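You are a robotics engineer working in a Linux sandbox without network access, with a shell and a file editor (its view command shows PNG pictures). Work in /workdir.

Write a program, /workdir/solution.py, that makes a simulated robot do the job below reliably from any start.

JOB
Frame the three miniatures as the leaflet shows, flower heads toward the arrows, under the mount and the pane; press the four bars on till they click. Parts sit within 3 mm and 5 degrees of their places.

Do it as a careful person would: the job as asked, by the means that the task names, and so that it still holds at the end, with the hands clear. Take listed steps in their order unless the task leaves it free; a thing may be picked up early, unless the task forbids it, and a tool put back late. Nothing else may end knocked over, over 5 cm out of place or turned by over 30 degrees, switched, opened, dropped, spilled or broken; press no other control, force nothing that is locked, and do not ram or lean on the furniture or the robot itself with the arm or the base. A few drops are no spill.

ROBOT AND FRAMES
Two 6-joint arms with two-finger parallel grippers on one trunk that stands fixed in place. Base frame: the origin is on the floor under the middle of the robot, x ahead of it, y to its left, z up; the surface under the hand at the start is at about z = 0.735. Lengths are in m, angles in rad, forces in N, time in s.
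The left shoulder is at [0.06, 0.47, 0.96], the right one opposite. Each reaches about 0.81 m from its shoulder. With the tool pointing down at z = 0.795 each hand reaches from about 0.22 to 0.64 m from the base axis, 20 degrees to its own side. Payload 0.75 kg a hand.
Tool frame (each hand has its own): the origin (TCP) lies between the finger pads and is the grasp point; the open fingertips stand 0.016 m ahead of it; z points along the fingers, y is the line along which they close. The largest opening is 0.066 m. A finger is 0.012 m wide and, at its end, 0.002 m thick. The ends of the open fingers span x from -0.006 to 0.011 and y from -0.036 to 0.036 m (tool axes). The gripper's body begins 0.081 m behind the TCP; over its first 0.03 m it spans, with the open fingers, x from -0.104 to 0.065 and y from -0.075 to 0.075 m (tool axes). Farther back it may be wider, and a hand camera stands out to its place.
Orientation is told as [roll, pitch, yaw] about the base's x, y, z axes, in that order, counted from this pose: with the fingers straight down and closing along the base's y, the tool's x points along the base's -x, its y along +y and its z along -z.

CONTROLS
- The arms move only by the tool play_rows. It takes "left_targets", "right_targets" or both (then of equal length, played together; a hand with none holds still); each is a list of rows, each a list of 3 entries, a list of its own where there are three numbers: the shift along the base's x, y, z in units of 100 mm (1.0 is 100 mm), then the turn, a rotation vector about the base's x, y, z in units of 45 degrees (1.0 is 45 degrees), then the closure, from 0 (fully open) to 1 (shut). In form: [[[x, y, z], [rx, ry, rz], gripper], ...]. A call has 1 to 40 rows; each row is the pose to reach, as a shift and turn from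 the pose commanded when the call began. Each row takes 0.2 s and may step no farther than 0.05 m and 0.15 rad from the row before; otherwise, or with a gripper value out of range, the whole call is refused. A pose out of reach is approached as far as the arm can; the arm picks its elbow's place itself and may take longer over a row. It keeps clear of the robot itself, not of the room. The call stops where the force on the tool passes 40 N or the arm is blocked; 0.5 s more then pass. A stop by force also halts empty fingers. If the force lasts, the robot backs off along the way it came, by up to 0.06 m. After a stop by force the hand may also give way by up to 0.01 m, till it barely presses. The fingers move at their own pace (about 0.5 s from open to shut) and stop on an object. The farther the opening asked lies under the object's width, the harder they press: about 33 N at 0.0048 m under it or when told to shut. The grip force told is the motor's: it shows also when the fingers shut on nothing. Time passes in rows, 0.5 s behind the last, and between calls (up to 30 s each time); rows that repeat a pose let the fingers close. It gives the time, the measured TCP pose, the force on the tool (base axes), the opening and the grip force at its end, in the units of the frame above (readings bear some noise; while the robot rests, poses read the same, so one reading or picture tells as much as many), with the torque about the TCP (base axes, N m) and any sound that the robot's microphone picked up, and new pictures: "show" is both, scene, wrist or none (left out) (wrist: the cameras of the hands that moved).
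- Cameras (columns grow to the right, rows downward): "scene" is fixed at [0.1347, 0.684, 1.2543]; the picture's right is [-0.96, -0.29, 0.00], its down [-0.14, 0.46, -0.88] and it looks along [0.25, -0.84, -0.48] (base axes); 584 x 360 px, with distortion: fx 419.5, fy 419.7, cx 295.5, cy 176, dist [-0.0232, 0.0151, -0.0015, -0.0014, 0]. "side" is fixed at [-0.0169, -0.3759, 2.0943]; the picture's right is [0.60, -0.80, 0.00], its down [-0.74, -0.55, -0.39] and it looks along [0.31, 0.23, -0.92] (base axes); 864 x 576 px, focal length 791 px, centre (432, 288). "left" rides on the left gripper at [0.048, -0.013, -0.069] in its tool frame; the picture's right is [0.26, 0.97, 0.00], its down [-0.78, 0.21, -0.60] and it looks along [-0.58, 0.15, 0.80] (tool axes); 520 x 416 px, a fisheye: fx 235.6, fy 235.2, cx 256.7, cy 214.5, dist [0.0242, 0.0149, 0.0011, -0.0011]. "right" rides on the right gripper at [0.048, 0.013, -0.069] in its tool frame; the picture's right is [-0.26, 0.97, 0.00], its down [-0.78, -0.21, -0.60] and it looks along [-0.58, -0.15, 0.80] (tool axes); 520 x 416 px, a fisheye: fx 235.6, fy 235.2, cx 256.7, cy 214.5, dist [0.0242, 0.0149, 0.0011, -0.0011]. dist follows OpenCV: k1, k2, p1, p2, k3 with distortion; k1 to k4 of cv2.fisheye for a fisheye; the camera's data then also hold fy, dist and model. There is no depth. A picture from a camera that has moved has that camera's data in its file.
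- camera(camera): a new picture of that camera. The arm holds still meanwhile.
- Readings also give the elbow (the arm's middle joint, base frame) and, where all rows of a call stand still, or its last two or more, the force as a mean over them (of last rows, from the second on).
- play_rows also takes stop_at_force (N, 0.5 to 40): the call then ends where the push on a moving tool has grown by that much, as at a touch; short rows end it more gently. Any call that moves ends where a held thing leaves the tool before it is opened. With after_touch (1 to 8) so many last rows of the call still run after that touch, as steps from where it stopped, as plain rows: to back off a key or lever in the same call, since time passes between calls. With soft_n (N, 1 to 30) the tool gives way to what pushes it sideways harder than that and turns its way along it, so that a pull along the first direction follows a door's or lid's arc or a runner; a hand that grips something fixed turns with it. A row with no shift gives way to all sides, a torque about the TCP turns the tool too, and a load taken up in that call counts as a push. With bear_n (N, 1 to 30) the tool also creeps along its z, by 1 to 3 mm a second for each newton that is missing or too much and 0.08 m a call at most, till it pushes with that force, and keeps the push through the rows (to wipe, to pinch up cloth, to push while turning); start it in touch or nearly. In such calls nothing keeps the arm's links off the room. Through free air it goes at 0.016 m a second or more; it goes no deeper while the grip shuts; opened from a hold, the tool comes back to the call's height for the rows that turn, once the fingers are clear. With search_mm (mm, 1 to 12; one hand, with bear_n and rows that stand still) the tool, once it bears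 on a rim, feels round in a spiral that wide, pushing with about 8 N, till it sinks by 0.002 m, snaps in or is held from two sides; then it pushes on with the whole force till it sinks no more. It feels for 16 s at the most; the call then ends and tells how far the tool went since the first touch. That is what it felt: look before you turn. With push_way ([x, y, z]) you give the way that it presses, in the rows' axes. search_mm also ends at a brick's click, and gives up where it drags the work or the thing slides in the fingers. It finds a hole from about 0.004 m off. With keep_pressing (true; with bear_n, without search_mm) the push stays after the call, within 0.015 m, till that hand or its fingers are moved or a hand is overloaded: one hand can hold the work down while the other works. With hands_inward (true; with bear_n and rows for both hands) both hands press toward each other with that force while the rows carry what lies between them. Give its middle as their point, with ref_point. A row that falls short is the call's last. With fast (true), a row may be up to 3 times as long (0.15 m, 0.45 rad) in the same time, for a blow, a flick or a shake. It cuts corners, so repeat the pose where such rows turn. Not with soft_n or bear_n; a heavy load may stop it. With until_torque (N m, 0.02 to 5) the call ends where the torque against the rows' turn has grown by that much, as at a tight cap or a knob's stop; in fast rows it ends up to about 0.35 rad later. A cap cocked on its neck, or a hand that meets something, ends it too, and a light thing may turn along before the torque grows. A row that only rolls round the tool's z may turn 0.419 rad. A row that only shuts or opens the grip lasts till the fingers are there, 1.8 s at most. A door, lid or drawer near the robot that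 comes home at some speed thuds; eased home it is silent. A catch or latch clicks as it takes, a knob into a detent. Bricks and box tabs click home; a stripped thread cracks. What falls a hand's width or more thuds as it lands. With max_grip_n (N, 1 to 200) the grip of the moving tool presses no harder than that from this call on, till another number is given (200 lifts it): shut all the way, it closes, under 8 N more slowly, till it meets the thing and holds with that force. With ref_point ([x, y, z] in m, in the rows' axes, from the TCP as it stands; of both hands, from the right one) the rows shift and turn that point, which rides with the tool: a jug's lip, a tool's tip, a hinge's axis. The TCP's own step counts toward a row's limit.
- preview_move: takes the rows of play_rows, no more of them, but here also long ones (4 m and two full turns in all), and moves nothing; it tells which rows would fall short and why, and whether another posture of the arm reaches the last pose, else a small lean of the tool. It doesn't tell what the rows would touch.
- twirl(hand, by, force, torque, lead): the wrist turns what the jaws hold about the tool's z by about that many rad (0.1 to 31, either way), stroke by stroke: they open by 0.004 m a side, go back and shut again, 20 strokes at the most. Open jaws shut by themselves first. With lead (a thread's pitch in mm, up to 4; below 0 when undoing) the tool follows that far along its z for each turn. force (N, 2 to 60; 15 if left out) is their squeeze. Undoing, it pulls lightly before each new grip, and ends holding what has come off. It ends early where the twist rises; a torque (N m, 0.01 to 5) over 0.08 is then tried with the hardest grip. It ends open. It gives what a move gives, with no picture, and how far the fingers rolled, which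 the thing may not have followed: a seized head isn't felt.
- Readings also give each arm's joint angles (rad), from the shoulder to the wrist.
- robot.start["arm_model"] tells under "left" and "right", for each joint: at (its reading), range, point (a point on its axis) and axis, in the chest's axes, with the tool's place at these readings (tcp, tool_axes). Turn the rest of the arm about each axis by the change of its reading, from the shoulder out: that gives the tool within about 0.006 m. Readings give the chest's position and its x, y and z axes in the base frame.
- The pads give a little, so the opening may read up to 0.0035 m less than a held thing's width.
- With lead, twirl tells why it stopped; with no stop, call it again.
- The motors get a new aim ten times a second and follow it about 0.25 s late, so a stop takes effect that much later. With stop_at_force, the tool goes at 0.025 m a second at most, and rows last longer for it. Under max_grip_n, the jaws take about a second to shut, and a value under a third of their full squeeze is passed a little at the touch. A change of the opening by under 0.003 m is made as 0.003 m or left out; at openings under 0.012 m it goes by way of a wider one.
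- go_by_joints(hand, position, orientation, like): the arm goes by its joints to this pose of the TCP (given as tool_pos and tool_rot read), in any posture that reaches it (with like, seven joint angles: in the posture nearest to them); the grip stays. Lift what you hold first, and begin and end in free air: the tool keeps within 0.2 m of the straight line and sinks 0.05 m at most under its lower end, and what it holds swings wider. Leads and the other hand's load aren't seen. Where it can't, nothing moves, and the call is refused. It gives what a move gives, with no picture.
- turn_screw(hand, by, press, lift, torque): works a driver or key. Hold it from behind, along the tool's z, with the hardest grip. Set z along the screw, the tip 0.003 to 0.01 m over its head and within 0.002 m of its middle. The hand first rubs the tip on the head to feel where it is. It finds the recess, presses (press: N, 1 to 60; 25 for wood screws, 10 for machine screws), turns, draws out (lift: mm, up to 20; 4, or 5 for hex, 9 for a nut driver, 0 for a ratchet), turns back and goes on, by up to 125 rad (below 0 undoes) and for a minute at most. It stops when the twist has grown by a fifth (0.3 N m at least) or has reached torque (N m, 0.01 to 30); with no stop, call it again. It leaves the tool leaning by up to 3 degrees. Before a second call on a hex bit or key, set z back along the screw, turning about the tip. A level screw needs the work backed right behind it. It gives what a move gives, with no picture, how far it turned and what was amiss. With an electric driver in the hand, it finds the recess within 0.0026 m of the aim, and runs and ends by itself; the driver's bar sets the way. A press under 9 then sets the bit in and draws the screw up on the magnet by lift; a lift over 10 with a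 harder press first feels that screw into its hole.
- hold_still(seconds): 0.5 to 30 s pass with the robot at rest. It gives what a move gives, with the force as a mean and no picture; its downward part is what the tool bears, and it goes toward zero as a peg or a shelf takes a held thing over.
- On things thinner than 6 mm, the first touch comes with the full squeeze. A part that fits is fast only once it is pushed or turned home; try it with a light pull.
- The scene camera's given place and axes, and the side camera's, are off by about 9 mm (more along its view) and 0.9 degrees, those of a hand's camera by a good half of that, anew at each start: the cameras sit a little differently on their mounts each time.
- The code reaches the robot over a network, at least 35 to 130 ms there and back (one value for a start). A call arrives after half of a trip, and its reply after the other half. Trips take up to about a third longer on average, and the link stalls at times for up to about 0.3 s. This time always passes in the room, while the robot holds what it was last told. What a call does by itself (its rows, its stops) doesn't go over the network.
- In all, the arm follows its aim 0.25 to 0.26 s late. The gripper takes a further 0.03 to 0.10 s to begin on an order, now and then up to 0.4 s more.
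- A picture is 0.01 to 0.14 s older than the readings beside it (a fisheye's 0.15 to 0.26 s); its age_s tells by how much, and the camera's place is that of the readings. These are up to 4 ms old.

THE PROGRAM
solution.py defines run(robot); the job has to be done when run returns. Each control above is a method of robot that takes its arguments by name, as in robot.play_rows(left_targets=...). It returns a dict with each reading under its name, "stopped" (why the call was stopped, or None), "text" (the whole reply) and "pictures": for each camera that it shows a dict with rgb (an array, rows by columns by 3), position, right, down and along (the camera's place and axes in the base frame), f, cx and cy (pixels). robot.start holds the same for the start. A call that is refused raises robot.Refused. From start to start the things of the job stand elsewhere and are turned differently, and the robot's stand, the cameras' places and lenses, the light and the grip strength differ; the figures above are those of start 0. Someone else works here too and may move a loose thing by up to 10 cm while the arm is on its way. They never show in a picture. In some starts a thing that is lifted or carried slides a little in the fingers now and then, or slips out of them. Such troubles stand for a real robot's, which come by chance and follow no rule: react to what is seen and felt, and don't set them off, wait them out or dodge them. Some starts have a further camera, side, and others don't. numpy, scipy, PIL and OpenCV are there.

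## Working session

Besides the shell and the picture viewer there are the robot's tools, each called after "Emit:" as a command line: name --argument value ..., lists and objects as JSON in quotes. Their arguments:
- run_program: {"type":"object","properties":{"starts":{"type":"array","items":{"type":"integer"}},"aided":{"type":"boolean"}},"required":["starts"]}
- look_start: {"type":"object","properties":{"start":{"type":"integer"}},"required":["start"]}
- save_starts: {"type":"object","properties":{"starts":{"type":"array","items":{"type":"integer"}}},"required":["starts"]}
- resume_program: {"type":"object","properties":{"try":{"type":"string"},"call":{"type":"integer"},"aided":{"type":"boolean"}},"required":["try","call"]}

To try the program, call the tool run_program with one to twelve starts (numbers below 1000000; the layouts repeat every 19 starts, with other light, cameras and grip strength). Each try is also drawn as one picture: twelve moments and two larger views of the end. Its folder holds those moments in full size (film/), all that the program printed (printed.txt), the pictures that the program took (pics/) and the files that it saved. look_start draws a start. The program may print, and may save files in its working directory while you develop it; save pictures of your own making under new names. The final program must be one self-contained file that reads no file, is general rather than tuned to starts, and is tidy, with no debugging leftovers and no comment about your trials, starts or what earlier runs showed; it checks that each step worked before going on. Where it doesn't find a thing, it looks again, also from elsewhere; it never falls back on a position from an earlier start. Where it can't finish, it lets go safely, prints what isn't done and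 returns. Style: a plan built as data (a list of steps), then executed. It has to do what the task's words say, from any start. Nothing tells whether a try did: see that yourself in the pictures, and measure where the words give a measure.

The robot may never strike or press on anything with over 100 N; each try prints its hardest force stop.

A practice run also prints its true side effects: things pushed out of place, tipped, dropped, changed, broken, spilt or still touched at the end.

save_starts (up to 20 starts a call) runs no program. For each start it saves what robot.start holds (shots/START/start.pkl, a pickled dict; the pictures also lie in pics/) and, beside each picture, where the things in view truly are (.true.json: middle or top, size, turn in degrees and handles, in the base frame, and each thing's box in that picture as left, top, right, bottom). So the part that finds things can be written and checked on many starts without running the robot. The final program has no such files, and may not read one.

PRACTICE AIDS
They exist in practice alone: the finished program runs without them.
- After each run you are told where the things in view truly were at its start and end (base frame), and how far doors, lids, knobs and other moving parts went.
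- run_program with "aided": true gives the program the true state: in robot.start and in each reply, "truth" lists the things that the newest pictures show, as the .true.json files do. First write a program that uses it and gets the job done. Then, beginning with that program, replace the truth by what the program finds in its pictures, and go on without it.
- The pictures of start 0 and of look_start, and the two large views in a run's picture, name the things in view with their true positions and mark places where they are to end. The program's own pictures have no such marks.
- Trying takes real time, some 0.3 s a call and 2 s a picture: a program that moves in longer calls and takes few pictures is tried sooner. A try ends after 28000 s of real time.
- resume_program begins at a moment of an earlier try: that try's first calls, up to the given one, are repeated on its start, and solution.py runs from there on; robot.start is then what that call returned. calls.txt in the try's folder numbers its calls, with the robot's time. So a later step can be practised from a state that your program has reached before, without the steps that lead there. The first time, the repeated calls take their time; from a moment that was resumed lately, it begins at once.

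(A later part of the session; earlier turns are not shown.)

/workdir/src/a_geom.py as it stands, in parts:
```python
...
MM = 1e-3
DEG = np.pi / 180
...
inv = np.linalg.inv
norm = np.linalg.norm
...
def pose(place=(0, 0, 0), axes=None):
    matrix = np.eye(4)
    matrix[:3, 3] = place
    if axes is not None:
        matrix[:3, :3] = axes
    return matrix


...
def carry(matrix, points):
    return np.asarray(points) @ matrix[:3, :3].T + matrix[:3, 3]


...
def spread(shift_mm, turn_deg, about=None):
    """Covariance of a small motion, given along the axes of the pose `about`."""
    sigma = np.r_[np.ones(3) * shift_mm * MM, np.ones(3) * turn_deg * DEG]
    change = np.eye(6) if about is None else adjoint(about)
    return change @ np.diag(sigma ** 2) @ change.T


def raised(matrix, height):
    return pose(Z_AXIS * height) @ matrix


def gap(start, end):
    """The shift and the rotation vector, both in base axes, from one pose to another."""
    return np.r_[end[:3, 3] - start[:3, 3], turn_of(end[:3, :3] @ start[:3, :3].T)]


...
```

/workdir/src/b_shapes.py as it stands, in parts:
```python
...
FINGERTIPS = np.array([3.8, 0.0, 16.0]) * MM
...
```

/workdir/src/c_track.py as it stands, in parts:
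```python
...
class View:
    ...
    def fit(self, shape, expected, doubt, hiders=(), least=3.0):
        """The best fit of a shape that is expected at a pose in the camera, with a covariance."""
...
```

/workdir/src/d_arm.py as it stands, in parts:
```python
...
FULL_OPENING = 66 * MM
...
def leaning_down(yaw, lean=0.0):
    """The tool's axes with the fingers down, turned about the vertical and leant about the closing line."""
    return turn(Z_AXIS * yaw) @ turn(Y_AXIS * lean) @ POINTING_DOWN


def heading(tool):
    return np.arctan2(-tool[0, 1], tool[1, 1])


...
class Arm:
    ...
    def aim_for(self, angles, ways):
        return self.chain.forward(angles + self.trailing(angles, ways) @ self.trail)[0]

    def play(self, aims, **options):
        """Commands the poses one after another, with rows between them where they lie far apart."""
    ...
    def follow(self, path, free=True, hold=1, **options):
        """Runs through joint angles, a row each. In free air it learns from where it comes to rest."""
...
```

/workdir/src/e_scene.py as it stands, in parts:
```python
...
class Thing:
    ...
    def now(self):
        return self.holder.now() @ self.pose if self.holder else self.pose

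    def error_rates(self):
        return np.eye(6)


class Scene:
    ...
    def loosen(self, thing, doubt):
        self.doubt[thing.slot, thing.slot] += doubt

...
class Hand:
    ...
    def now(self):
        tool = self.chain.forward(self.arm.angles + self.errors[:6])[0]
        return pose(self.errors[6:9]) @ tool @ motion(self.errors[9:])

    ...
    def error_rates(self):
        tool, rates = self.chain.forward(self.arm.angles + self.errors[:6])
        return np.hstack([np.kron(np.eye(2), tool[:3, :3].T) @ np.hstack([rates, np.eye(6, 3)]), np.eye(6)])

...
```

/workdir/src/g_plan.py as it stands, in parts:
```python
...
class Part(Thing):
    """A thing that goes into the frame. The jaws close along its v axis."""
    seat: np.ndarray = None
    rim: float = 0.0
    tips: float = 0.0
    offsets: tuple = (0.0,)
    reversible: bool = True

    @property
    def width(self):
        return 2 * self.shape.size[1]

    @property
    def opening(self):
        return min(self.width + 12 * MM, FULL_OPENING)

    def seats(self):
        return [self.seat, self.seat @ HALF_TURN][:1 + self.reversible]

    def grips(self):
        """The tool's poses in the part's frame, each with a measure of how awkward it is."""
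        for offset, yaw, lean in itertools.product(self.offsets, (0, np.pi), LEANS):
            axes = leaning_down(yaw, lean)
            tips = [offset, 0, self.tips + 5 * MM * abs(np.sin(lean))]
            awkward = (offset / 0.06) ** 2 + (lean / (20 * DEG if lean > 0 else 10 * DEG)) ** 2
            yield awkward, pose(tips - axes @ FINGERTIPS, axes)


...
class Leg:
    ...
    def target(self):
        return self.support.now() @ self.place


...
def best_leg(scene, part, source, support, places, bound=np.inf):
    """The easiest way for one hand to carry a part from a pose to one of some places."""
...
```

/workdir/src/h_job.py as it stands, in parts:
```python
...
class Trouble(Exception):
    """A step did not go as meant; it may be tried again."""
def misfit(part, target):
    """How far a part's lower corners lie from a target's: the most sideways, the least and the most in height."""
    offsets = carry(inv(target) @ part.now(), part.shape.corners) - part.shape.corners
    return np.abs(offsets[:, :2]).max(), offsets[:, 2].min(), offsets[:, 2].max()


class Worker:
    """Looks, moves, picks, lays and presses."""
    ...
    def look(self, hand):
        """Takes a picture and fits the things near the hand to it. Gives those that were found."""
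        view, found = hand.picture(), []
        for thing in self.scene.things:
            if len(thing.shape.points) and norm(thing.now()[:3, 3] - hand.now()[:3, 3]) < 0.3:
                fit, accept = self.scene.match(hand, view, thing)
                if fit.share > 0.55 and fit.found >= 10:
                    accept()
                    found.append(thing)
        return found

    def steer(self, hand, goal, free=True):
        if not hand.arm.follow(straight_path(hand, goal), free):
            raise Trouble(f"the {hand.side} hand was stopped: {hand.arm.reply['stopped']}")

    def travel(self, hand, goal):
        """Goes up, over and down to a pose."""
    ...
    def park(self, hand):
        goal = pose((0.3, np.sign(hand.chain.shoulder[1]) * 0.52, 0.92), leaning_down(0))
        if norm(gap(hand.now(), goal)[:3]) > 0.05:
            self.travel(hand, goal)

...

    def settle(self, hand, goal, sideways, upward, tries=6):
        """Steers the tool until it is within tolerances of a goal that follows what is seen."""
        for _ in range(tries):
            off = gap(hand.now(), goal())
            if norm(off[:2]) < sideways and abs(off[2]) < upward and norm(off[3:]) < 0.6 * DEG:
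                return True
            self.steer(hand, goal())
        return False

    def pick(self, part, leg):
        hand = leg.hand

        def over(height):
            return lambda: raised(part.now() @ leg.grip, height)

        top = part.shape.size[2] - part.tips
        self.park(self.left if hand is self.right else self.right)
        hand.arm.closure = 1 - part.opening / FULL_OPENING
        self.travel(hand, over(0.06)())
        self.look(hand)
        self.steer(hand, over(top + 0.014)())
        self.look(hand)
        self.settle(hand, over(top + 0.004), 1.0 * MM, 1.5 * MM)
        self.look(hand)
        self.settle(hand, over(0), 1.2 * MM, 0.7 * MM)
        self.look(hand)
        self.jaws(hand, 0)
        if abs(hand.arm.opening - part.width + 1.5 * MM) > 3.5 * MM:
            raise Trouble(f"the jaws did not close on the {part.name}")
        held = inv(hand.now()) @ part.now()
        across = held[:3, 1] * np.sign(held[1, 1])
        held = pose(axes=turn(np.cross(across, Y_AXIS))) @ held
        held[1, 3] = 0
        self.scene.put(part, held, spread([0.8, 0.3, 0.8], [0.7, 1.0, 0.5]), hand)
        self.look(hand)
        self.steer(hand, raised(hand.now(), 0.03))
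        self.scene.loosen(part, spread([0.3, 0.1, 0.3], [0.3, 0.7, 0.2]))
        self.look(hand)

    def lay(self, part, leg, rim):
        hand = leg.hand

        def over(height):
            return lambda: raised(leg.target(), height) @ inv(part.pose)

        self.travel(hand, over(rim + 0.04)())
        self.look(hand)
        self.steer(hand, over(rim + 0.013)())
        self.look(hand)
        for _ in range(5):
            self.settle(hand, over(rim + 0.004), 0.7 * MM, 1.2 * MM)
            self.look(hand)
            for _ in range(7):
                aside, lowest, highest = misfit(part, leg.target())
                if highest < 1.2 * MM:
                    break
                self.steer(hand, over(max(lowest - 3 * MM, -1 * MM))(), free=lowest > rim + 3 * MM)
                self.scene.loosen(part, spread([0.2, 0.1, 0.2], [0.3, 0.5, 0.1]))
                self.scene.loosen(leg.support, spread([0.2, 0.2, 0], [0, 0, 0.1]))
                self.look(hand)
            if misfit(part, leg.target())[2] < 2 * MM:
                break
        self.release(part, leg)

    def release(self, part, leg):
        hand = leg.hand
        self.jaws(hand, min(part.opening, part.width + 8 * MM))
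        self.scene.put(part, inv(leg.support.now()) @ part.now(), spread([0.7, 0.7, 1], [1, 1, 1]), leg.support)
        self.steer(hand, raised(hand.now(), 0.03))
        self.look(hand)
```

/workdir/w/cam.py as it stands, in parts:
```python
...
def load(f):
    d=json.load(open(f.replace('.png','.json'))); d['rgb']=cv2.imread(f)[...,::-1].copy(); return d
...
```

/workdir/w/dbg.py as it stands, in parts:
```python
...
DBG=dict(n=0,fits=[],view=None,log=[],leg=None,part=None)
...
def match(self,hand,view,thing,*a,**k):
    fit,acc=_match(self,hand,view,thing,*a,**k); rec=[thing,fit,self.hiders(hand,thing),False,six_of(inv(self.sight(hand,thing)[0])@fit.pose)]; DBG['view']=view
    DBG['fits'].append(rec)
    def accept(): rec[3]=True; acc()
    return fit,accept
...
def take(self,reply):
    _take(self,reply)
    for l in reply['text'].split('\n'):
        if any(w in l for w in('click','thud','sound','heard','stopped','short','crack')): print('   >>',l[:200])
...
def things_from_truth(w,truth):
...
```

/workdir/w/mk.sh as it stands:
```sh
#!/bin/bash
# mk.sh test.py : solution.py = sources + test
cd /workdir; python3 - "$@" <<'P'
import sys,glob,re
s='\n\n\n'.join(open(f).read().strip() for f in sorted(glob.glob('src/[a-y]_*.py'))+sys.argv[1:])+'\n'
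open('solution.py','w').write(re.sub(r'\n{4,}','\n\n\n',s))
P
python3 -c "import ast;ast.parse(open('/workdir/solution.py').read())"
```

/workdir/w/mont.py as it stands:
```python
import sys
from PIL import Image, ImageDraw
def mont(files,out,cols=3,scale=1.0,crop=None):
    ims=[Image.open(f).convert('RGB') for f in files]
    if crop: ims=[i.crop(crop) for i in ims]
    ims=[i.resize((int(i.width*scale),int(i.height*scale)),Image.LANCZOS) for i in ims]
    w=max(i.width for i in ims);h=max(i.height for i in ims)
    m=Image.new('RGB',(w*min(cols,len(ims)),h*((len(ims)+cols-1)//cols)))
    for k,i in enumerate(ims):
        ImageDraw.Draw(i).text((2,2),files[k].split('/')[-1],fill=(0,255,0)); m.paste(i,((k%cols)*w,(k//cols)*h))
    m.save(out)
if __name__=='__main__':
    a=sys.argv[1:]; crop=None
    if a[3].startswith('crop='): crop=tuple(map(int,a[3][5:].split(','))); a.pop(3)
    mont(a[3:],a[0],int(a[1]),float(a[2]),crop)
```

View /workdir/runs/007_start1/film.png

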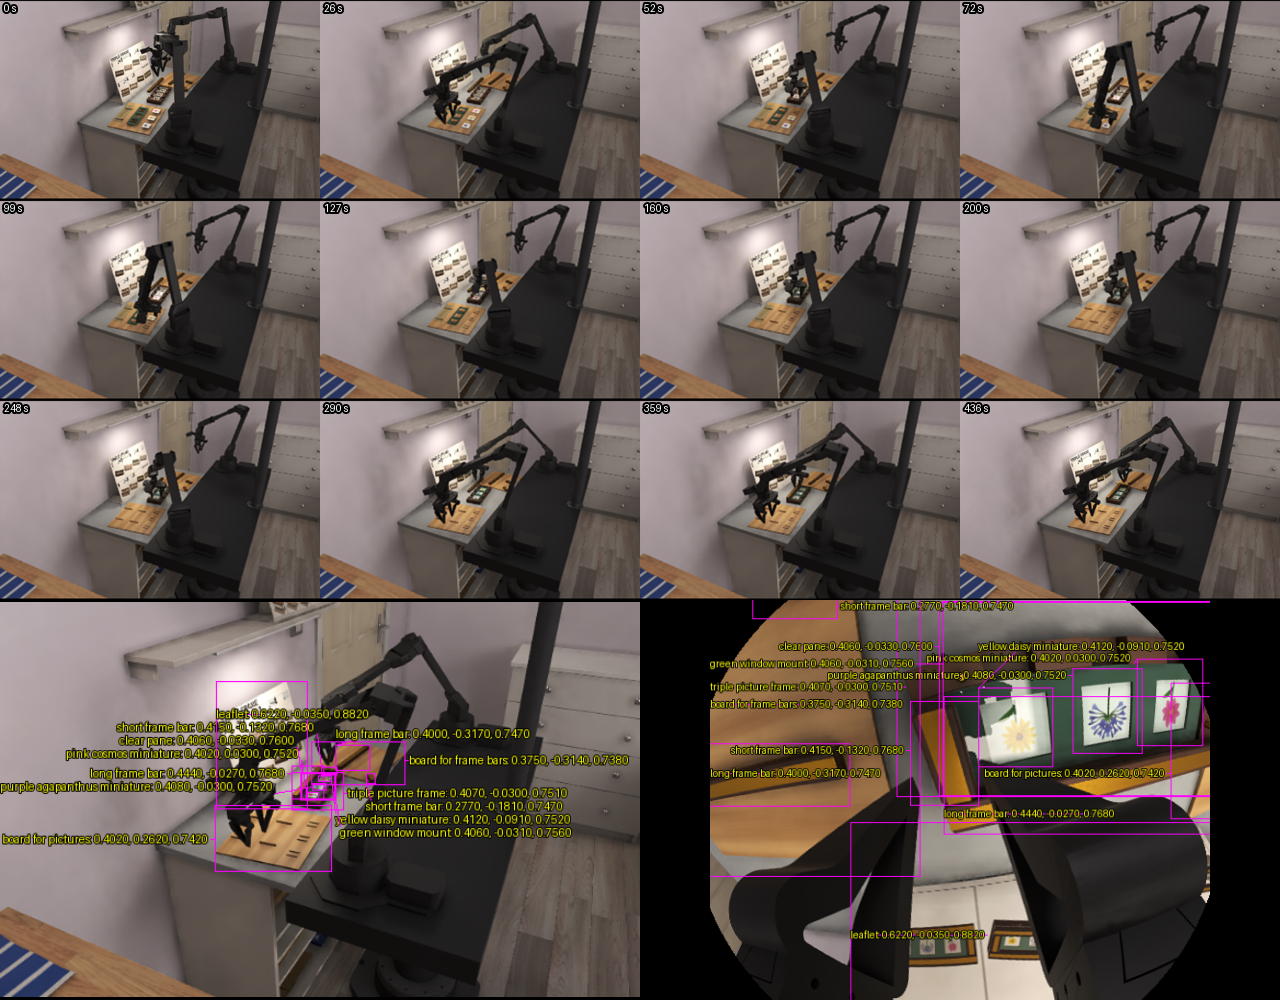

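```bash
cd /workdir; python3 - <<'P'
import re
s=open('src/h_job.py').read()
a=s.index('    def settle('); b=s.index('    def pick(')
s=s[:a]+'''    def nudge(self, hand, goal, points, free=True):
        """A small move by the joints that promise the least error at some points that ride with the tool.

        A joint that slides comes to rest a little off, the more so after a very short slide.
        """
        tool, rates = hand.now(), hand.error_rates()[:, :6]
        weights = np.array([1, 1, 0.5])
        rows = np.vstack([weights[:, None] * (tool[:3, :3] @ (rates[:3] + np.cross(rates[3:].T, point).T))
                          for point in points])
        wanted = ((carry(goal, points) - carry(tool, points)) * weights).ravel()
        options = []
        for chosen in itertools.product((0, 1), repeat=6):
            if any(chosen):
                step = np.linalg.lstsq(rows * chosen, wanted, rcond=1e-6)[0] * chosen
                slip = np.interp(np.abs(step), [0.001, 0.005], [0.0025, 0.0012]) * chosen
                options.append((norm(wanted - rows @ step) ** 2 + norm(rows * slip) ** 2, step))
        step = min(options, key=lambda option: option[0])[1]
        if not hand.arm.follow([hand.arm.angles + step], free):
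            raise Trouble(f"the {hand.side} hand was stopped: {hand.arm.reply['stopped']}")

    def settle(self, hand, goal, points, sideways, upward, tries=8):
        """Nudges the tool until some points that ride with it are within tolerances of their goal."""
        for _ in range(tries):
            off = np.abs(carry(goal, points) - carry(hand.now(), points))
            if off[:, :2].max() < sideways and off[:, 2].max() < upward:
                return True
            self.nudge(hand, goal, points)
        return False

'''+s[b:]
s=s.replace('''        self.settle(hand, over(top + 0.004), 1.0 * MM, 1.5 * MM)
        self.look(hand)
        self.settle(hand, over(0), 1.2 * MM, 0.7 * MM)
''','''        points = carry(inv(leg.grip), part.shape.corners.clip(-0.05, 0.05))
        self.settle(hand, over(top + 0.004)(), points, 1.0 * MM, 1.5 * MM)
        self.look(hand)
        self.settle(hand, over(0)(), points, 1.0 * MM, 0.7 * MM)
''')
a=s.index('        for _ in range(5):\n            self.settle'); b=s.index('    def release(')
s=s[:a]+'''        for _ in range(4):
            for _ in range(3):
                self.settle(hand, over(rim + 0.0025)(), carry(part.pose, part.shape.corners), 0.5 * MM, 1.3 * MM)
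                self.look(hand)
                if misfit(part, leg.target())[0] < 0.7 * MM:
                    break
            for _ in range(6):
                aside, lowest, highest = misfit(part, leg.target())
                if highest < 1.2 * MM + part.proud:
                    return
                self.nudge(hand, over(max(lowest - 4 * MM, -1 * MM))(), carry(part.pose, part.shape.corners), False)
                self.scene.loosen(part, spread([0.2, 0.1, 0.2], [0.3, 0.5, 0.1]))
                self.scene.loosen(leg.support, spread([0.2, 0.2, 0], [0, 0, 0.1]))
                self.look(hand)
            if misfit(part, leg.target())[2] < 2 * MM + part.proud:
                return

'''+s[b:]
s=s.replace("if fit.share > 0.55 and","if fit.share > 0.45 and")
open('src/h_job.py','w').write(s)
s=open('src/g_plan.py').read()
s=s.replace("    reversible: bool = True\n","    reversible: bool = True\n    proud: float = 0.0\n")
open('src/g_plan.py','w').write(s)
P
cat > w/x4.py <<'P'
_nudge=Worker.nudge
def nudge(self,hand,goal,points,free=True):
    a=hand.arm.angles.copy(); e0=(carry(hand.now(),points)-carry(goal,points))*1e3; _nudge(self,hand,goal,points,free); e=(carry(hand.now(),points)-carry(goal,points))*1e3
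    print('      n %.1f/%.1f -> %.1f/%.1f'%(abs(e0[:,:2]).max(),e0[:,2].mean(),abs(e[:,:2]).max(),e[:,2].mean()),(hand.arm.angles-a)*1e3)
Worker.nudge=nudge
def bear(w,h,forces):
    for f in forces:
        p0=h.now(); r=w.robot.play_rows(**{h.side+'_targets':[[[0,0,0],[0,0,0],h.arm.closure]]*8},bear_n=f,push_way=[0,0,-1]); h.arm.take(r)
        print('BEAR',f,gap(p0,h.now())[:3]*1e3,'|',[l for l in r['text'].split('\n') if not re.match(r'(left|right|chest|t:)',l)],r[h.side+'_contact_force'])
        h.arm.aim=h.arm.aim_for(h.arm.angles,np.zeros(6)); h.arm.trail_doubt[:6,:6]+=spread(8,1)
        w.scene.loosen(DBG['part'],spread([.3,.2,1],[.5,.5,.2])); w.scene.loosen(FR,spread([1,1,0],[0,0,.3])); w.look(h)
        if 'click' in r['text']: break
def cart(w,h,depths):
    a0=h.arm.aim; p0=h.now()
    for d in depths:
        ok=h.arm.play([raised(a0,-(d-2)*MM),raised(a0,-d*MM),raised(a0,-d*MM)]); r=h.arm.reply
        print('CART',d,gap(p0,h.now())[:3]*1e3,gap(p0,h.now())[3:]/DEG,'|',[l for l in r['text'].split('\n') if not re.match(r'(left|right|chest|t:)',l)],r[h.side+'_contact_force'])
        if 'click' in r['text'] or not ok: break
    if ok: h.arm.play([a0])
    w.scene.loosen(DBG['part'],spread([.3,.2,1],[.5,.5,.2])); w.scene.loosen(FR,spread([1,1,0],[0,0,.3])); w.look(h)
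def tips(w,h,p,u,how):
    g=DBG['leg'].grip; yaw=heading(h.now()); ax=leaning_down(yaw,0)
    at=lambda z: pose(carry(p.now(),[u,0,.0132+z])-ax@FINGERTIPS,ax)
    h.arm.closure=1-.004/FULL_OPENING; w.steer(h,at(.02)); w.look(h); pts=np.array([[.02,0,0],[-.02,.02,0],[-.02,-.02,0]])+FINGERTIPS
    w.settle(h,at(.003),pts,1*MM,1.5*MM); w.nudge(h,at(-.002),pts,False); w.look(h); print('tip z',(carry(inv(FR.now())@h.now(),FINGERTIPS))*1e3); how(); print('tip z',(carry(inv(FR.now())@h.now(),FINGERTIPS))*1e3)
    w.steer(h,at(.03),False); w.steer(h,at(.04)); w.look(h)
import re
def run(robot):
    global FR
    w=Worker(robot); w.robot=robot; T=things_from_truth(w,robot.start['truth']); fr=FR=T['frame']
    print(np.round(w.left.chain.ranges,2).tolist(),w.left.chain.hand_length)
    for h,yaw in((w.left,-90),(w.right,90)):
        w.park(w.left if h is w.right else w.right)
        s=np.sign(h.chain.shoulder[1]); c=fr.pose[:3,3]
        for dx,dy,z,y in((-.05,.15,.93,0),(0,.1,.87,yaw)):
            w.travel(h,pose((c[0]+dx,c[1]+dy*s,z),leaning_down(y*DEG))); w.look(h)
    for k,n in enumerate(('long2','long1','short2','short1')):
        p=T[n]; p.proud=.0015; leg=best_leg(w.scene,p,p.now(),fr,p.seats())
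        if not leg.hand: print('no leg',n); continue
        h=leg.hand
        try:
            w.pick(p,leg); w.lay(p,leg,p.rim)
            if k==0: cart(w,h,(4,7,10,13,16)); w.release(p,leg)
            if k==1: w.release(p,leg); tips(w,h,p,0,lambda:cart(w,h,(4,7,10,13,16)))
            if k==2: w.release(p,leg); tips(w,h,p,0,lambda:cart(w,h,(4,7,10,13,16)))
            if k==3: bear(w,h,(8,16,24,30)); w.release(p,leg)
        except Trouble as e: print('TROUBLE',e); break
    w.park(w.left); w.park(w.right)
P
w/mk.sh w/dbg.py w/x4.py
```

```text
(no output)
```

Emit:
run_program --starts '[1]' --aided true

```text
start 1: the program ran to its end; ended at 343 s after 375 calls; force stops 0; side effects: none; picture: runs/008_start1/film.png
truly, at the start (base frame, m): triple picture frame middle [0.404, -0.03, 0.751], turned -85.0 degrees; pink cosmos miniature middle [0.327, 0.173, 0.749], turned -83.0 degrees; purple agapanthus miniature middle [0.308, 0.331, 0.749], turned -83.0 degrees; yellow daisy miniature middle [0.318, 0.252, 0.749], turned -83.0 degrees; green window mount middle [0.402, 0.262, 0.75], turned -83.0 degrees; clear pane middle [0.491, 0.272, 0.75], turned -83.0 degrees; long frame bar middle [0.496, -0.154, 0.746], turned 89.0 degrees; long frame bar middle [0.4, -0.317, 0.747], turned -96.0 degrees; short frame bar middle [0.293, -0.298, 0.747], turned 72.0 degrees; short frame bar middle [0.277, -0.182, 0.747], turned -142.0 degrees; board for frame bars middle [0.375, -0.314, 0.738], turned -96.0 degrees; board for pictures middle [0.402, 0.262, 0.742], turned -83.0 degrees; leaflet middle [0.622, -0.035, 0.882], turned -90.0 degrees
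truly, at the end (base frame, m): triple picture frame middle [0.413, -0.022, 0.751], turned -83.0 degrees; pink cosmos miniature middle [0.327, 0.173, 0.749], turned -83.0 degrees; purple agapanthus miniature middle [0.308, 0.331, 0.749], turned -83.0 degrees; yellow daisy miniature middle [0.318, 0.252, 0.749], turned -83.0 degrees; green window mount middle [0.402, 0.262, 0.75], turned -83.0 degrees; clear pane middle [0.491, 0.272, 0.75], turned -83.0 degrees; long frame bar middle [0.45, -0.017, 0.768], turned 98.0 degrees; long frame bar middle [0.376, -0.026, 0.767], turned -83.0 degrees; short frame bar middle [0.426, -0.123, 0.768], turned -83.0 degrees; short frame bar middle [0.277, -0.182, 0.747], turned -142.0 degrees; board for pictures middle [0.402, 0.262, 0.742], turned -83.0 degrees; board for frame bars middle [0.375, -0.314, 0.738], turned -96.0 degrees; leaflet middle [0.622, -0.035, 0.882], turned -90.0 degrees
 m and 0.035 rad)
      n 1.3/36.7 -> 1.3/36.7 [ 0.   0.5 -1.   0.1  0.5 -0.2]
   >> left hand out of reach, approached as far as the arm can: row 1 (row 1: the arm would meet the robot's body; short by 0.041 m and 0.035 rad)
      n 1.3/36.7 -> 1.3/36.7 [0. 0. 0. 0. 0. 0.]
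 L110 t=329 frame:53/0.80 boardf:86/0.98 long1:129/0.89 short2:33/0.55 short1:71/0.81
     tool [ 0.4 -1.5 51.4] [ 1.  -0.1 -0.2]
   >> left hand out of reach, approached as far as the arm can: row 1 (row 1: the arm would meet the robot's body; short by 0.029 m and 0.017 rad)
      n 1.3/51.2 -> 1.4/51.0 [-1.  -3.   8.3 -5.5 -6.9  4.6]
   >> left hand out of reach, approached as far as the arm can: row 1 (row 1: the arm would meet the robot's body; short by 0.033 m and 0.035 rad)
      n 1.4/51.0 -> 1.4/51.0 [0. 0. 0. 0. 0. 0.]
   >> left hand out of reach, approached as far as the arm can: row 1 (row 1: the arm would meet the robot's body; short by 0.03 m and 0.017 rad)
      n 1.4/51.0 -> 1.4/51.0 [ 0.   0.5 -1.   0.1  0.5 -0.2]
   >> left hand out of reach, approached as far as the arm can: row 1 (row 1: the arm would meet the robot's body; short by 0.032 m and 0.035 rad)
      n 1.4/51.0 -> 1.4/51.0 [0. 0. 0. 0. 0. 0.]
   >> left hand out of reach, approached as far as the arm can: row 1 (row 1: the arm would meet the robot's body; short by 0.031 m and 0.035 rad)
      n 1.4/51.0 -> 1.4/51.0 [ 0.   0.5 -1.   0.1  0.5 -0.2]
   >> left hand out of reach, approached as far as the arm can: row 1 (row 1: the arm would meet the robot's body; short by 0.032 m and 0.035 rad)
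      n 1.4/51.0 -> 1.5/51.0 [-0.2  0.1 -0.3  0.1  0.1 -0.3]
   >> left hand out of reach, approached as far as the arm can: row 1 (row 1: the arm would meet the robot's body; short by 0.032 m and 0.035 rad)
      n 1.5/51.0 -> 1.5/50.9 [ 0.   0.2  0.  -0.1 -0.2  0.1]
   >> left hand out of reach, approached as far as the arm can: row 1 (row 1: the arm would meet the robot's body; short by 0.031 m and 0.035 rad)
      n 1.5/50.9 -> 1.5/50.9 [ 0.   0.5 -1.   0.1  0.5 -0.2]
 L111 t=336 frame:53/0.81 boardf:86/0.98 long1:129/0.89 short2:38/0.63 short1:71/0.81
     tool [ 0.6 -1.9 51.3] [ 0.9 -0.1 -0.2]
TROUBLE the jaws did not close on the short1
   >> left hand out of reach, approached as far as the arm can: row 5 (row 5: the arm is stretched; short by 0.012 m and 0.017 rad)
   >> left hand out of reach, approached as far as the arm can: row 17 (row 17: the arm would meet the robot's body; short by 0.016 m and 0.105 rad)
```

```bash
cd /workdir; f=runs/008*/printed.txt; head -1 $f; grep -v "out of reach" $f | sed -n '2,400p' | cut -c1-330 | grep -n -E "==|CART|BEAR|tip z|>>" | head -60; echo; sed -n '/== lay long2/,/== release/p' $f | cut -c1-160 | head -70
```

```text
[[-3.05, 3.05], [-1.82, 1.22], [0.03, 3.11], [-3.05, 3.05], [-1.83, 2.2], [-3.05, 3.05]] 0.19972083016050188
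5:== pick long2 right cost 0.8 grip [-46.5   0.   19. ] lean 10 on frame
28:== lay long2 right cost 0.8 grip [-46.5   0.   19. ] lean 10 on frame
201:CART 4 [-0.6  0.5 -1. ] [ 0.2 -0.   0.2] | [] [-13.5, -13.4, 15.3]
202:CART 7 [-0.2  1.  -1.5] [ 0.3 -0.   0.2] | [] [-8.6, -9.7, 18.0]
203:CART 10 [ 0.5  1.8 -2.3] [ 0.5 -0.2  0.2] | [] [-6.6, -7.8, 20.4]
204:CART 13 [ 1.   2.1 -2.9] [ 0.6 -0.2  0.2] | [] [-14.3, -13.9, 21.8]
205:CART 16 [ 1.5  2.7 -6.5] [ 0.6 -0.4  0.2] | [] [-9.8, -10.5, 18.8]
208:== release long2 right cost 0.8 grip [-46.5   0.   19. ] lean 10 on frame
211:== pick long1 right cost 0.1 grip [ 5.2  0.  19. ] lean 5 on frame
231:== lay long1 right cost 0.1 grip [ 5.2  0.  19. ] lean 5 on frame
252:== release long1 right cost 0.1 grip [ 5.2  0.  19. ] lean 5 on frame
264:tip z [  0.1 -36.9  38.6]
265:CART 4 [-0.5  0.4 -0.4] [ 0.3 -0.1 -0. ] | [] [-1.6, -1.0, 11.3]
266:CART 7 [-0.3  0.6 -0.5] [ 0.3 -0.1 -0. ] | [] [-2.5, -4.6, 13.3]
267:   >> heard: snap
268:CART 10 [ 0.3  1.5 -1.3] [ 0.6 -0.3 -0.1] | ['heard: snap'] [-0.2, -0.8, 14.0]
269:CART 13 [ 0.5  1.5 -1.6] [ 0.7 -0.4 -0.1] | [] [-2.5, -5.3, 20.7]
270:CART 16 [ 1.   1.9 -1.5] [ 0.8 -0.5 -0.1] | [] [-0.1, -0.8, 22.4]
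273:tip z [ -0.2 -36.7  37.4]
276:== pick short2 right cost 0.0 grip [ 3.8  0.  19. ] lean 0 on frame
298:== lay short2 right cost 0.0 grip [ 3.8  0.  19. ] lean 0 on frame

== lay long2 right cost 0.8 grip [-46.5   0.   19. ] lean 10 on frame
 L11 t=50 frame:170/0.97 boardf:26/1.00 long2:156/0.79 long1:67/0.97
     held [ 1.2  0.2 -1.4] [ 0.1 -0.7  0.3]     part [-3.3  1.9 43. ] [ 0.8  0.4 -0. ] F [ 0.4 -0.1  3.9] w 20.2
 L12 t=51 frame:196/0.92 boardf:29/1.00 long2:161/0.82 long1:61/0.90
     held [ 1.1  0.2 -1.5] [-0.  -0.7  0.3]     part [ 0.8  1.5 17.7] [0.5 0.4 0.1] F [-0.1  0.8  4.1] w 20.2
      n 1.8/9.2 -> 1.2/3.3 [  0.4  -1.4  27.6  -1.8 -50.1  -5.9]
      n 1.2/3.3 -> 0.7/-0.1 [-1.3  1.8  8.2 -2.3 -8.6  2.7]
      n 0.7/-0.1 -> 0.9/-1.6 [-0.2  2.7  0.2  2.7 -0.   1. ]
      n 0.9/-1.6 -> 0.9/0.4 [ 0.   1.  -9.3 -1.4  7.4 -4.2]
      n 0.9/0.4 -> 1.3/0.6 [-0.8 -0.2 -0.3  0.2  0.8 -1.9]
      n 1.3/0.6 -> 1.1/0.6 [ 0.  -0.6  1.1 -0.1 -0.7  1. ]
      n 1.1/0.6 -> 0.6/0.5 [-1.5 -0.1  1.6  6.2  0.5 -1. ]
      n 0.6/0.5 -> 0.8/0.9 [-2.7 -0.4  0.8  8.7 -0.5 -5.3]
 L13 t=59 frame:210/0.99 boardf:30/1.00 long2:154/0.78 long1:59/0.84
     held [ 1.1  0.2 -1.4] [ 0.1 -0.7  0.3]     part [-0.3 -1.3  9.3] [-0.3 -0.4 -0.2] F [ 1.4  1.9 -1.3] w 20.2
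      n 1.7/0.8 -> 2.1/-3.7 [ 0.9  9.5 -4.9  1.5 15.6 -0.5]
      n 2.1/-3.7 -> 1.0/5.2 [  1.1 -14.1  -3.9  -7.5   2.1   4.3]
      n 1.0/5.2 -> 1.5/-0.6 [ -0.2  16.4 -10.4   4.1  -3.4  -2.1]
      n 1.5/-0.6 -> 1.5/1.0 [ 0.2  1.3 -9.6 -1.9 13.8  2.2]
      n 1.5/1.0 -> 2.8/5.3 [ -0.6  -0.4 -14.9   0.3  17.2  -0.7]
      n 2.8/5.3 -> 4.0/3.8 [ -0.1   0.5   5.7  -0.8 -14.7   3.5]
      n 4.0/3.8 -> 1.1/-0.7 [ 0.5 -1.4 17.4 -0.2 -5.9  2.6]
      n 1.1/-0.7 -> 1.0/-0.7 [ -0.5   0.5   0.4   7.1  -0.8 -13.2]
 L14 t=66 frame:205/0.98 boardf:30/1.00 long2:157/0.79 long1:59/0.81
     held [ 1.1  0.2 -1.4] [ 0.  -0.7  0.3]     part [ 0.8 -0.7  8. ] [0.5 0.1 0.2] F [-6.  -4.9 -1. ] w 20.2
      n 1.0/-0.5 -> 0.5/-0.3 [ 0.5 -3.5  6.4 -0.  -3.   6.2]
      n 0.5/-0.3 -> 0.6/0.8 [-0.5 -0.2 -3.7  0.4  4.9 -7.1]
      n 0.6/0.8 -> 1.5/0.7 [ 0.3 -0.6  0.3  0.1  9.   5.3]
      n 1.5/0.7 -> 0.4/0.5 [-0.2  1.5 -2.  -2.7 -6.  -0.8]
 L15 t=71 frame:205/0.97 boardf:30/1.00 long2:155/0.79 long1:59/0.80
     held [ 1.1  0.2 -1.4] [ 0.1 -0.6  0.3]     part [-0.  -1.3  9.5] [0.6 0.4 0. ] F [-4.  -4.7  0.6] w 20.2
      n 1.3/4.9 -> 1.5/1.8 [  0.8  -2.7  18.4   0.5 -26.3  -0.3]
 L16 t=72 frame:207/0.97 boardf:31/1.00 long2:158/0.80 long1:59/0.81
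     held [ 1.   0.2 -1.3] [ 0.1 -0.5  0.2]     part [-0.  -2.2  6.5] [ 0.1  0.3 -0.2] F [5.5 6.6 0.3] w 20.2
      n 2.5/4.6 -> 0.9/2.4 [ 0.7  3.5  2.3  7.7 -1.7 -2.2]
 L17 t=73 frame:207/0.98 boardf:31/1.00 long2:157/0.80 long1:57/0.81
     held [ 1.   0.2 -1.2] [ 0.1 -0.5  0.2]     part [ 0.5 -1.5  4.6] [ 0.6  0.2 -0.3] F [-14.7 -13.2   9.2] w 20.2
      n 2.0/4.5 -> 1.0/4.2 [  0.1  -6.7  16.6   4.5 -19.6  -8.6]
 L18 t=74 frame:205/0.97 boardf:22/1.00 long2:159/0.81 long1:56/0.81
     held [ 1.   0.2 -1.1] [-0.  -0.4  0. ]     part [ 0.5 -1.7  4.6] [ 0.3 -0.1 -0.3] F [8.7 7.5 8.7] w 20.2
      n 2.3/4.2 -> 1.3/4.2 [-1.3 -1.2  3.5  6.7 -1.5 -6.2]
 L19 t=75 frame:208/0.98 boardf:15/0.94 long2:160/0.82 long1:55/0.80
     held [ 0.9  0.1 -0.9] [-0.2 -0.3 -0.1]     part [ 0.5 -1.6  4.4] [ 0.7 -0.1 -0.3] F [-12.6 -12.4   7.4] w 20.2
      n 2.2/4.3 -> 1.4/4.7 [ 0.5 -2.9  4.7  1.7 -1.4  0.2]
 L20 t=77 frame:208/0.98 boardf:15/0.94 long2:160/0.83 long1:55/0.80
     held [ 0.9  0.1 -0.8] [-0.3 -0.3 -0.2]     part [ 0.4 -1.6  4.6] [ 0.8 -0.1 -0.4] F [-11.8 -10.5   6.6] w 20.2
      n 2.4/4.4 -> 1.6/4.8 [ 0.7 -2.9  4.7  1.6 -2.   0.4]
 L21 t=78 frame:208/0.98 boardf:17/1.00 long2:160/0.86 long1:55/0.80
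     held [ 0.9  0.  -0.8] [-0.4 -0.4 -0.3]     part [ 0.4 -1.7  4.7] [ 1.  -0.2 -0.5] F [-10.9 -10.5   7.4] w 20.2
      n 2.5/-3.8 -> 2.1/-3.8 [ 0.1 -3.   3.4 -2.4 13.8 -4.6]
      n 2.1/-3.8 -> 0.6/-0.4 [-0.5 -6.5  2.9  4.  -6.9 -4.1]
      n 0.6/-0.4 -> 1.6/-0.2 [-0.3 -0.4  0.9 -0.8 -8.7 -3.9]
      n 1.6/-0.2 -> 1.9/-2.3 [-0.8 -0.2  7.4  5.3  3.8  6.3]
      n 1.9/-2.3 -> 0.9/0.3 [ 0.1 -0.9 -6.7 -1.5 -0.4 -9.9]
      n 0.9/0.3 -> 0.5/0.4 [-0.   0.4 -1.2  0.7  1.7  4.7]
      n 0.5/0.4 -> 0.4/0.3 [-0.1 -0.6  1.5  0.1 -0.9 -0.3]
 L22 t=85 frame:204/0.97 boardf:29/0.91 long2:162/0.86 long1:58/0.81
     held [ 1.   0.  -0.8] [-0.3 -0.5 -0.3]     part [ 0.3 -1.4  9. ] [ 0.9 -0.4  0. ] F [ 4.2  4.4 -1.7] w 20.2
      n 1.4/0.5 -> 1.5/-0.1 [ 0.5 -2.   4.8  1.4  8.1 -0.3]
      n 1.5/-0.1 -> 1.0/0.2 [-0.5 -0.9  0.8 -2.4 -6.5 -1.3]
      n 1.0/0.2 -> 0.3/0.8 [-0.5  1.3 -3.   7.1  2.  -2. ]
      n 0.3/0.8 -> 1.6/0.0 [ -0.1  -0.6   1.7 -10.7  -2.3   0.3]
      n 1.6/0.0 -> 0.6/2.1 [ 0.6 -0.5 -4.4 10.1  5.7  1.9]
      n 0.6/2.1 -> 1.0/-1.5 [ -0.8  13.7 -16.4  -1.9  18.5  -0.2]
      n 1.0/-1.5 -> 0.3/0.5 [-0.3  0.1 -8.2 -2.2  9.5  5. ]
 L23 t=92 frame:204/0.98 boardf:31/1.00 long2:162/0.88 long1:59/0.78
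     held [ 1.   0.  -0.8] [-0.4 -0.5 -0.3]     part [-0.3 -1.2  9.1] [ 2.1  0.2 -0.1] F [-3.7 -3.4 -1.5] w 20.2
      n 1.4/0.6 -> 0.9/0.5 [ 0.3 -3.3  6.8  2.1 -0.1 -2.4]
      n 0.9/0.5 -> 1.1/0.7 [ 0.3 -0.2 -0.9 -2.   2.2  1.5]
      n 1.1/0.7 -> 0.8/0.9 [-2.6  0.5  0.7  7.7 -7.2 -8.7]
```

```bash
cd /workdir; f=runs/008*/printed.txt; sed -n '196,210p;231,275p;298,345p' $f | cut -c1-200 | grep -v "out of reach"; sed -n '60,66p' runs/008*/calls.txt | cut -c1-250; ls runs/008*/pics | head -5
```

```text
      n 2.1/5.3 -> 1.6/5.1 [ 1.  -2.4  5.5  1.1 -4.1  0.1]
 L46 t=152 frame:207/0.98 boardf:18/1.00 long2:166/0.93 long1:56/0.77
     held [ 0.9  0.1 -0.7] [-0.7 -0.2 -0.5]     part [ 1.2 -1.7  5.1] [ 4.  -0.3 -0.3] F [-14.1 -12.1  13.7] w 20.2
      n 2.1/5.3 -> 1.6/5.0 [ 0.9 -1.7  4.4  0.8 -3.2 -1.5]
 L47 t=153 frame:209/0.99 boardf:19/1.00 long2:164/0.92 long1:56/0.77
     held [ 0.9  0.1 -0.7] [-0.7 -0.2 -0.5]     part [ 1.1 -1.7  5. ] [ 4.  -0.3 -0.3] F [-15.2 -14.7  12.1] w 20.2
CART 4 [-0.6  0.5 -1. ] [ 0.2 -0.   0.2] | [] [-13.5, -13.4, 15.3]
CART 7 [-0.2  1.  -1.5] [ 0.3 -0.   0.2] | [] [-8.6, -9.7, 18.0]
CART 10 [ 0.5  1.8 -2.3] [ 0.5 -0.2  0.2] | [] [-6.6, -7.8, 20.4]
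CART 13 [ 1.   2.1 -2.9] [ 0.6 -0.2  0.2] | [] [-14.3, -13.9, 21.8]
CART 16 [ 1.5  2.7 -6.5] [ 0.6 -0.4  0.2] | [] [-9.8, -10.5, 18.8]
 L48 t=160 frame:199/0.97(2.9mm,0.5d) boardf:16/0.94 long2:160/0.85(3.5mm,0.4d) long1:49/0.78
     held [0.7 0.2 2.6] [-0.5 -0.4 -0.7]     part [ 0.7 -2.1  2.1] [ 3.6 -0.7 -0.6] F [-10.  -11.    4.5] w 20.2
== release long2 right cost 0.8 grip [-46.5   0.   19. ] lean 10 on frame
 L49 t=164 frame:277/0.96 boardf:52/1.00 long2:193/0.92(1.0mm,0.7d) long1:63/0.77
     held [1.  0.2 1.3] [ 1.3 -0.1  0.3]     part [286.8   7.8  19.4] [  1.7   0.3 -12.8] F [-0.4  0.3 -8.5] w 20.2
== lay long1 right cost 0.1 grip [ 5.2  0.  19. ] lean 5 on frame
 L56 t=182 frame:174/1.00(1.2mm,0.2d) boardf:30/1.00 long2:139/0.75 long1:167/0.71 short2:21/0.73
     held [1.  0.2 1.3] [ 1.3 -0.1  0.3]     part [ 5.1 -3.8 42.3] [-0.8 -0.5  0. ] F [-3.1 -5.   3.9] w 20.2
 L57 t=183 frame:161/1.00 boardf:33/1.00 long2:110/0.70 long1:170/0.72 short2:18/0.73
     held [1.1 0.2 1.2] [ 1.3 -0.1  0.3]     part [-1.1  2.4 21.2] [0.2 0.2 0. ] F [-7.4 -9.   3.3] w 20.2
      n 2.4/12.7 -> 0.7/1.1 [  1.7  19.8   4.    5.4 -11.9  -0.3]
      n 0.7/1.1 -> 0.5/0.7 [-0.3  1.9 -2.5 -3.1  5.1 -0.6]
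      n 0.5/0.7 -> 0.3/0.8 [ 0.  -0.3  0.3  0.8 -3.6 -0.4]
      n 0.3/0.8 -> 0.5/0.9 [ 0.4  0.2 -0.7 -0.   0.5  0.4]
      n 0.5/0.9 -> 1.4/-0.2 [ -0.5  -0.2   4.8   1.8 -13.1  -1.9]
      n 1.4/-0.2 -> 0.8/-0.6 [ 0.5 -0.2  1.6 -1.5  7.1  1.3]
      n 0.8/-0.6 -> 0.7/0.3 [-0.6 -0.3 -2.6  1.5 -1.3 -1.2]
      n 0.7/0.3 -> 0.9/-0.4 [-0.4 -0.5  3.6  2.6  0.5 -1.9]
 L58 t=191 frame:141/0.99 boardf:34/1.00 long2:86/0.63 long1:166/0.70 short2:19/0.74
     held [1.2 0.2 1.2] [ 1.3 -0.1  0.3]     part [-0.1 -0.   8.1] [-0.5 -0.2  0. ] F [ 6.2  9.2 -1. ] w 20.2
      n 0.1/4.4 -> 0.9/-0.7 [ -1.1   6.    7.5   4.  -11.4  -4. ]
 L59 t=192 frame:132/0.99 boardf:34/1.00 long2:71/0.56 long1:165/0.71 short2:18/0.70
     held [1.3 0.2 1.2] [ 1.3 -0.3  0.2]     part [ 0.8 -0.4  3.2] [-0.8 -0.2  0. ] F [-6.4 -7.1  5. ] w 20.2
      n 0.8/4.2 -> 0.9/1.7 [  0.8   1.6   6.4   0.9 -12.1  -2.7]
 L60 t=193 frame:126/1.00 boardf:34/1.00 long2:69/0.57 long1:162/0.69 short2:18/0.72
     held [1.3 0.2 1.2] [ 1.2 -0.3  0.2]     part [0.4 0.1 1. ] [-0.7 -0.   0. ] F [ -7.5 -10.3   7.4] w 20.2
== release long1 right cost 0.1 grip [ 5.2  0.  19. ] lean 5 on frame
 L61 t=196 frame:170/1.00 boardf:44/0.96 long2:107/0.70 long1:224/0.89 short2:28/0.72
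     part [ 0.4 -0.9  0.2] [-1.5  0.2 -0.2] F [-0.8 -0.8 -6.8] w 28.3
 L62 t=198 frame:179/1.00 boardf:10/1.00 long2:129/0.70 long1:114/0.99
     part [ 0.4 -0.8  0.3] [-1.5  0.3 -0.1] F [ -8.3 -14.    1. ] w 4.4
      n 1.5/14.4 -> 1.0/1.5 [  0.2  21.    5.5  11.2 -30.   -2.7]
      n 1.0/1.5 -> 2.0/-2.5 [ -0.5  -0.3  15.1  -6.9 -13.7   0.2]
      n 2.0/-2.5 -> 0.7/3.2 [ -0.5 -12.9   4.6   1.1  -8.    2.1]
      n 0.7/3.2 -> 0.5/0.5 [  0.1   0.9   8.1   4.6 -10.8  -1.9]
      n 0.4/5.4 -> 0.5/1.6 [ 0.1  6.2  1.8  1.5 -9.5 -0.6]
 L63 t=203 frame:160/1.00 boardf:11/1.00 long2:109/0.68 long1:99/0.96
     part [ 0.4 -0.8  0.3] [-1.5  0.3 -0.1] F [-0.4  0.5  7.1] w 4.1
tip z [  0.1 -36.9  38.6]
CART 4 [-0.5  0.4 -0.4] [ 0.3 -0.1 -0. ] | [] [-1.6, -1.0, 11.3]
CART 7 [-0.3  0.6 -0.5] [ 0.3 -0.1 -0. ] | [] [-2.5, -4.6, 13.3]
   >> heard: snap
CART 10 [ 0.3  1.5 -1.3] [ 0.6 -0.3 -0.1] | ['heard: snap'] [-0.2, -0.8, 14.0]
CART 13 [ 0.5  1.5 -1.6] [ 0.7 -0.4 -0.1] | [] [-2.5, -5.3, 20.7]
CART 16 [ 1.   1.9 -1.5] [ 0.8 -0.5 -0.1] | [] [-0.1, -0.8, 22.4]
 L64 t=210 frame:155/0.98(2.0mm,0.1d) boardf:12/0.94 long2:105/0.66 long1:102/0.92(1.1mm,0.1d)
     part [ 0.4 -0.6 -0.7] [-1.6  0.3 -0.1] F [12.5 17.6  5.7] w 4.6
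tip z [ -0.2 -36.7  37.4]
 L65 t=212 frame:206/1.00 boardf!:9/1.00 long2:163/0.77 long1:120/0.72
     held [ 0.8 -0.1  0.1] [ 0.  -0.4 -0.1]     part [-146.5 -160.    11. ] [  1.    2.1 155.2] F [-1.7 -0.9 -9.9] w 20.2
== lay short2 right cost 0.0 grip [ 3.8  0.  19. ] lean 0 on frame
 L72 t=240 frame:244/0.97 boardf:51/1.00 long2:142/0.75 long1:152/0.70 short2:73/0.75
     held [ 0.8 -0.1  0.1] [-0.  -0.4 -0.1]     part [-1.7 -3.2 38.2] [-0.3  0.7  0. ] F [-5.5 -5.1  2.8] w 20.2
 L73 t=241 frame:227/0.97 boardf:44/1.00 long2:96/0.69 long1:162/0.90 short2:70/0.72
     held [ 0.8 -0.1  0.1] [-0.1 -0.3 -0.1]     part [ 1.5  0.7 21.7] [ 0.2 -0.4  0. ] F [1.9 2.5 3.6] w 20.2
      n 1.4/13.2 -> 1.4/5.0 [ -0.1  16.1   0.4   0.4 -14.2  -1.2]
      n 1.4/5.0 -> 1.6/5.0 [-1.9  0.1 -0.3  6.  -1.4 -0.1]
      n 1.6/5.0 -> 1.3/1.7 [ 0.2  8.1 -3.   0.9  0.7 -0.2]
      n 1.3/1.7 -> 1.4/1.6 [-0.6 -0.1  0.7  1.9 -1.8 -1.6]
      n 1.4/1.6 -> 1.0/0.9 [-0.9 -2.1  6.9  3.  -6.6 -9.5]
      n 1.0/0.9 -> 0.7/0.9 [ 0.9  0.5 -1.  -1.5  3.9  8.7]
      n 0.7/0.9 -> 0.2/0.9 [-0.1  0.5 -0.9 -3.7  3.  -2.1]
 L74 t=248 frame:207/0.99 boardf:38/1.00 long2!:20/0.17 long1:147/0.89 short2!:33/0.38
     held [ 0.8 -0.1  0.1] [-0.1 -0.3 -0.1]     part [ 0.1 -0.2  9.4] [ 0.2  0.2 -0. ] F [-1.4 -0.6  0.7] w 20.2
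      n 0.2/4.1 -> 1.2/2.6 [  0.1   1.6   3.1   1.  -14.1   0. ]
 L75 t=249 frame:206/0.99 boardf:37/1.00 long2!:34/0.30 long1:149/0.91 short2!:31/0.34
     held [ 0.8 -0.1  0.1] [-0.1 -0.3 -0.1]     part [1.  0.9 8.1] [ 0.5 -0.2 -0.1] F [-4.4 -4.3 11.5] w 20.2
      n 1.1/4.2 -> 1.1/3.9 [ 0.1  0.3  0.5  0.2 -1.2 -0.7]
 L76 t=250 frame:206/0.99 boardf:37/1.00 long2!:34/0.29 long1:149/0.91 short2!:33/0.37
     held [ 0.8 -0.1  0.1] [-0.1 -0.3 -0.1]     part [1.  0.9 8.1] [ 0.5 -0.2 -0.2] F [-9.  -8.8 11.4] w 20.2
      n 1.1/4.2 -> 1.1/3.9 [ 1.1  0.3  0.5 -2.4 -0.8  1.8]
 L77 t=251 frame:207/0.98 boardf:37/1.00 long2!:38/0.33 long1:151/0.92 short2:43/0.47(0.8mm,1.5d)
     held [-0.4  0.2  0.2] [ 0.   1.2 -0.1]     part [0.3 0.7 8. ] [ 0.6 -1.7 -0.2] F [-8.1 -7.4 11.6] w 20.2
      n 0.8/4.9 -> 0.9/4.5 [ 0.3  1.7 -2.  -0.9  1.5  0.3]
 L78 t=252 frame:205/0.99 boardf:37/1.00 long2!:39/0.34 long1:149/0.91 short2:43/0.46
     held [-0.6  0.2  0.3] [-0.1  1.7 -0.2]     part [0.2 0.6 8.1] [ 0.5 -2.1 -0.3] F [-9.5 -8.7 16. ] w 20.2
      n 0.8/5.1 -> 0.9/4.7 [ 0.9  0.4  0.6 -2.4 -1.8  1.7]
 L79 t=254 frame:206/0.99 boardf:38/1.00 long2!:32/0.28 long1:150/0.91 short2:45/0.52
     held [-0.7  0.2  0.4] [-0.2  2.  -0.2]     part [0.3 0.6 8.1] [ 0.4 -2.5 -0.4] F [-9.1 -8.6 16.6] w 20.2
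      n 0.8/5.2 -> 0.8/4.7 [  0.3  28.5 -53.2   1.   66.6  -3.5]
 L80 t=255 frame:201/0.98 boardf:39/1.00 long2!:32/0.32 long1:148/0.91 short2!:40/0.44
     held [-0.7  0.2  0.4] [-0.2  2.  -0.2]     part [0.2 0.6 7.8] [-0.9 -0.5 -0.2] F [-11.3  -9.8  10.3] w 20.2
      n 0.7/-0.7 -> 0.6/-0.4 [ 0.  -0.3 -0.7  1.7  3.6 -7. ]
      n 0.6/-0.4 -> 0.7/-0.3 [ 1.3 -0.4  0.4 -3.  -0.4  8.8]
      n 0.7/-0.3 -> 0.6/-0.2 [ 0.6  0.6 -1.5 -1.8  2.2 -0.5]
      n 0.6/-0.2 -> 0.6/-0.1 [ 0.7 -1.4  2.4 -2.3 -1.9 -0.2]
      n 0.6/-0.1 -> 0.6/0.0 [-0.  -0.2 -0.   0.   0.2 -0. ]
      n 0.6/0.0 -> 0.6/0.0 [0. 0. 0. 0. 0. 0.]
      n 0.6/0.0 -> 0.5/0.0 [-0.3  0.  -0.  -0.   0.  -0.3]
      n 0.5/0.0 -> 0.5/0.0 [ 0.2  1.1 -2.  -1.   3.   2.7]
 L81 t=263 frame:198/0.98 boardf:41/1.00 long2!:33/0.34 long1:147/0.94 short2:42/0.46
     held [-0.9  0.3  0.4] [-0.1  2.4 -0.3]     part [-0.1  0.1  8.6] [-1.3 -0.9 -0.1] F [0.7 2.2 3.4] w 20.2
      n 0.1/4.6 -> 0.3/4.1 [ 0.2 -0.5  2.7 -1.  -5.9 -2.4]
 L82 t=264 frame:198/0.99 boardf:40/0.98 long2!:34/0.35 long1:143/0.93 short2:41/0.45
     held [-1.   0.3  0.5] [-0.1  2.7 -0.3]     part [0.1 0.  8.1] [-1.2 -1.4 -0. ] F [-3.1 -1.5 16.4] w 20.2
      n 0.1/4.8 -> 0.3/4.8 [ 0.3  0.7 -1.4 -0.3  0.5 -0.7]
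 L83 t=265 frame:199/0.99 boardf:41/1.00 long2!:37/0.37 long1:145/0.94 short2:41/0.45
60 73.0 s play_rows
61 73.1 s camera
62 74.2 s play_rows
63 74.3 s camera
64 75.4 s play_rows
65 75.4 s camera
66 76.6 s play_rows
000_left.json
000_left.png
000_right.json
000_right.png
000_scene.json
```

```bash
cd /workdir; d=runs/008_start1; python3 w/mont.py /tmp/m.png 2 0.8 crop=100,100,1040,640 $d/L013.jpg $d/L021.jpg $d/L047.jpg $d/L049.jpg; python3 - <<'P'
import json,glob,numpy as np
fs=sorted(glob.glob('/workdir/runs/008_start1/pics/*_right.json'))
print(len(fs)); print(json.load(open(fs[12])))
P
```

```text
106
{'position': [0.4577, -0.0339, 0.8648], 'right': [0.9814, -0.1854, -0.0505], 'down': [-0.1414, -0.8748, 0.4633], 'along': [-0.1301, -0.4475, -0.8848], 'f': 235.6, 'cx': 256.7, 'cy': 214.5, 'fy': 235.2, 'dist': [0.0242, 0.0149, 0.0011, -0.0011], 'model': 'fisheye', 'age_s': 0.196}
```

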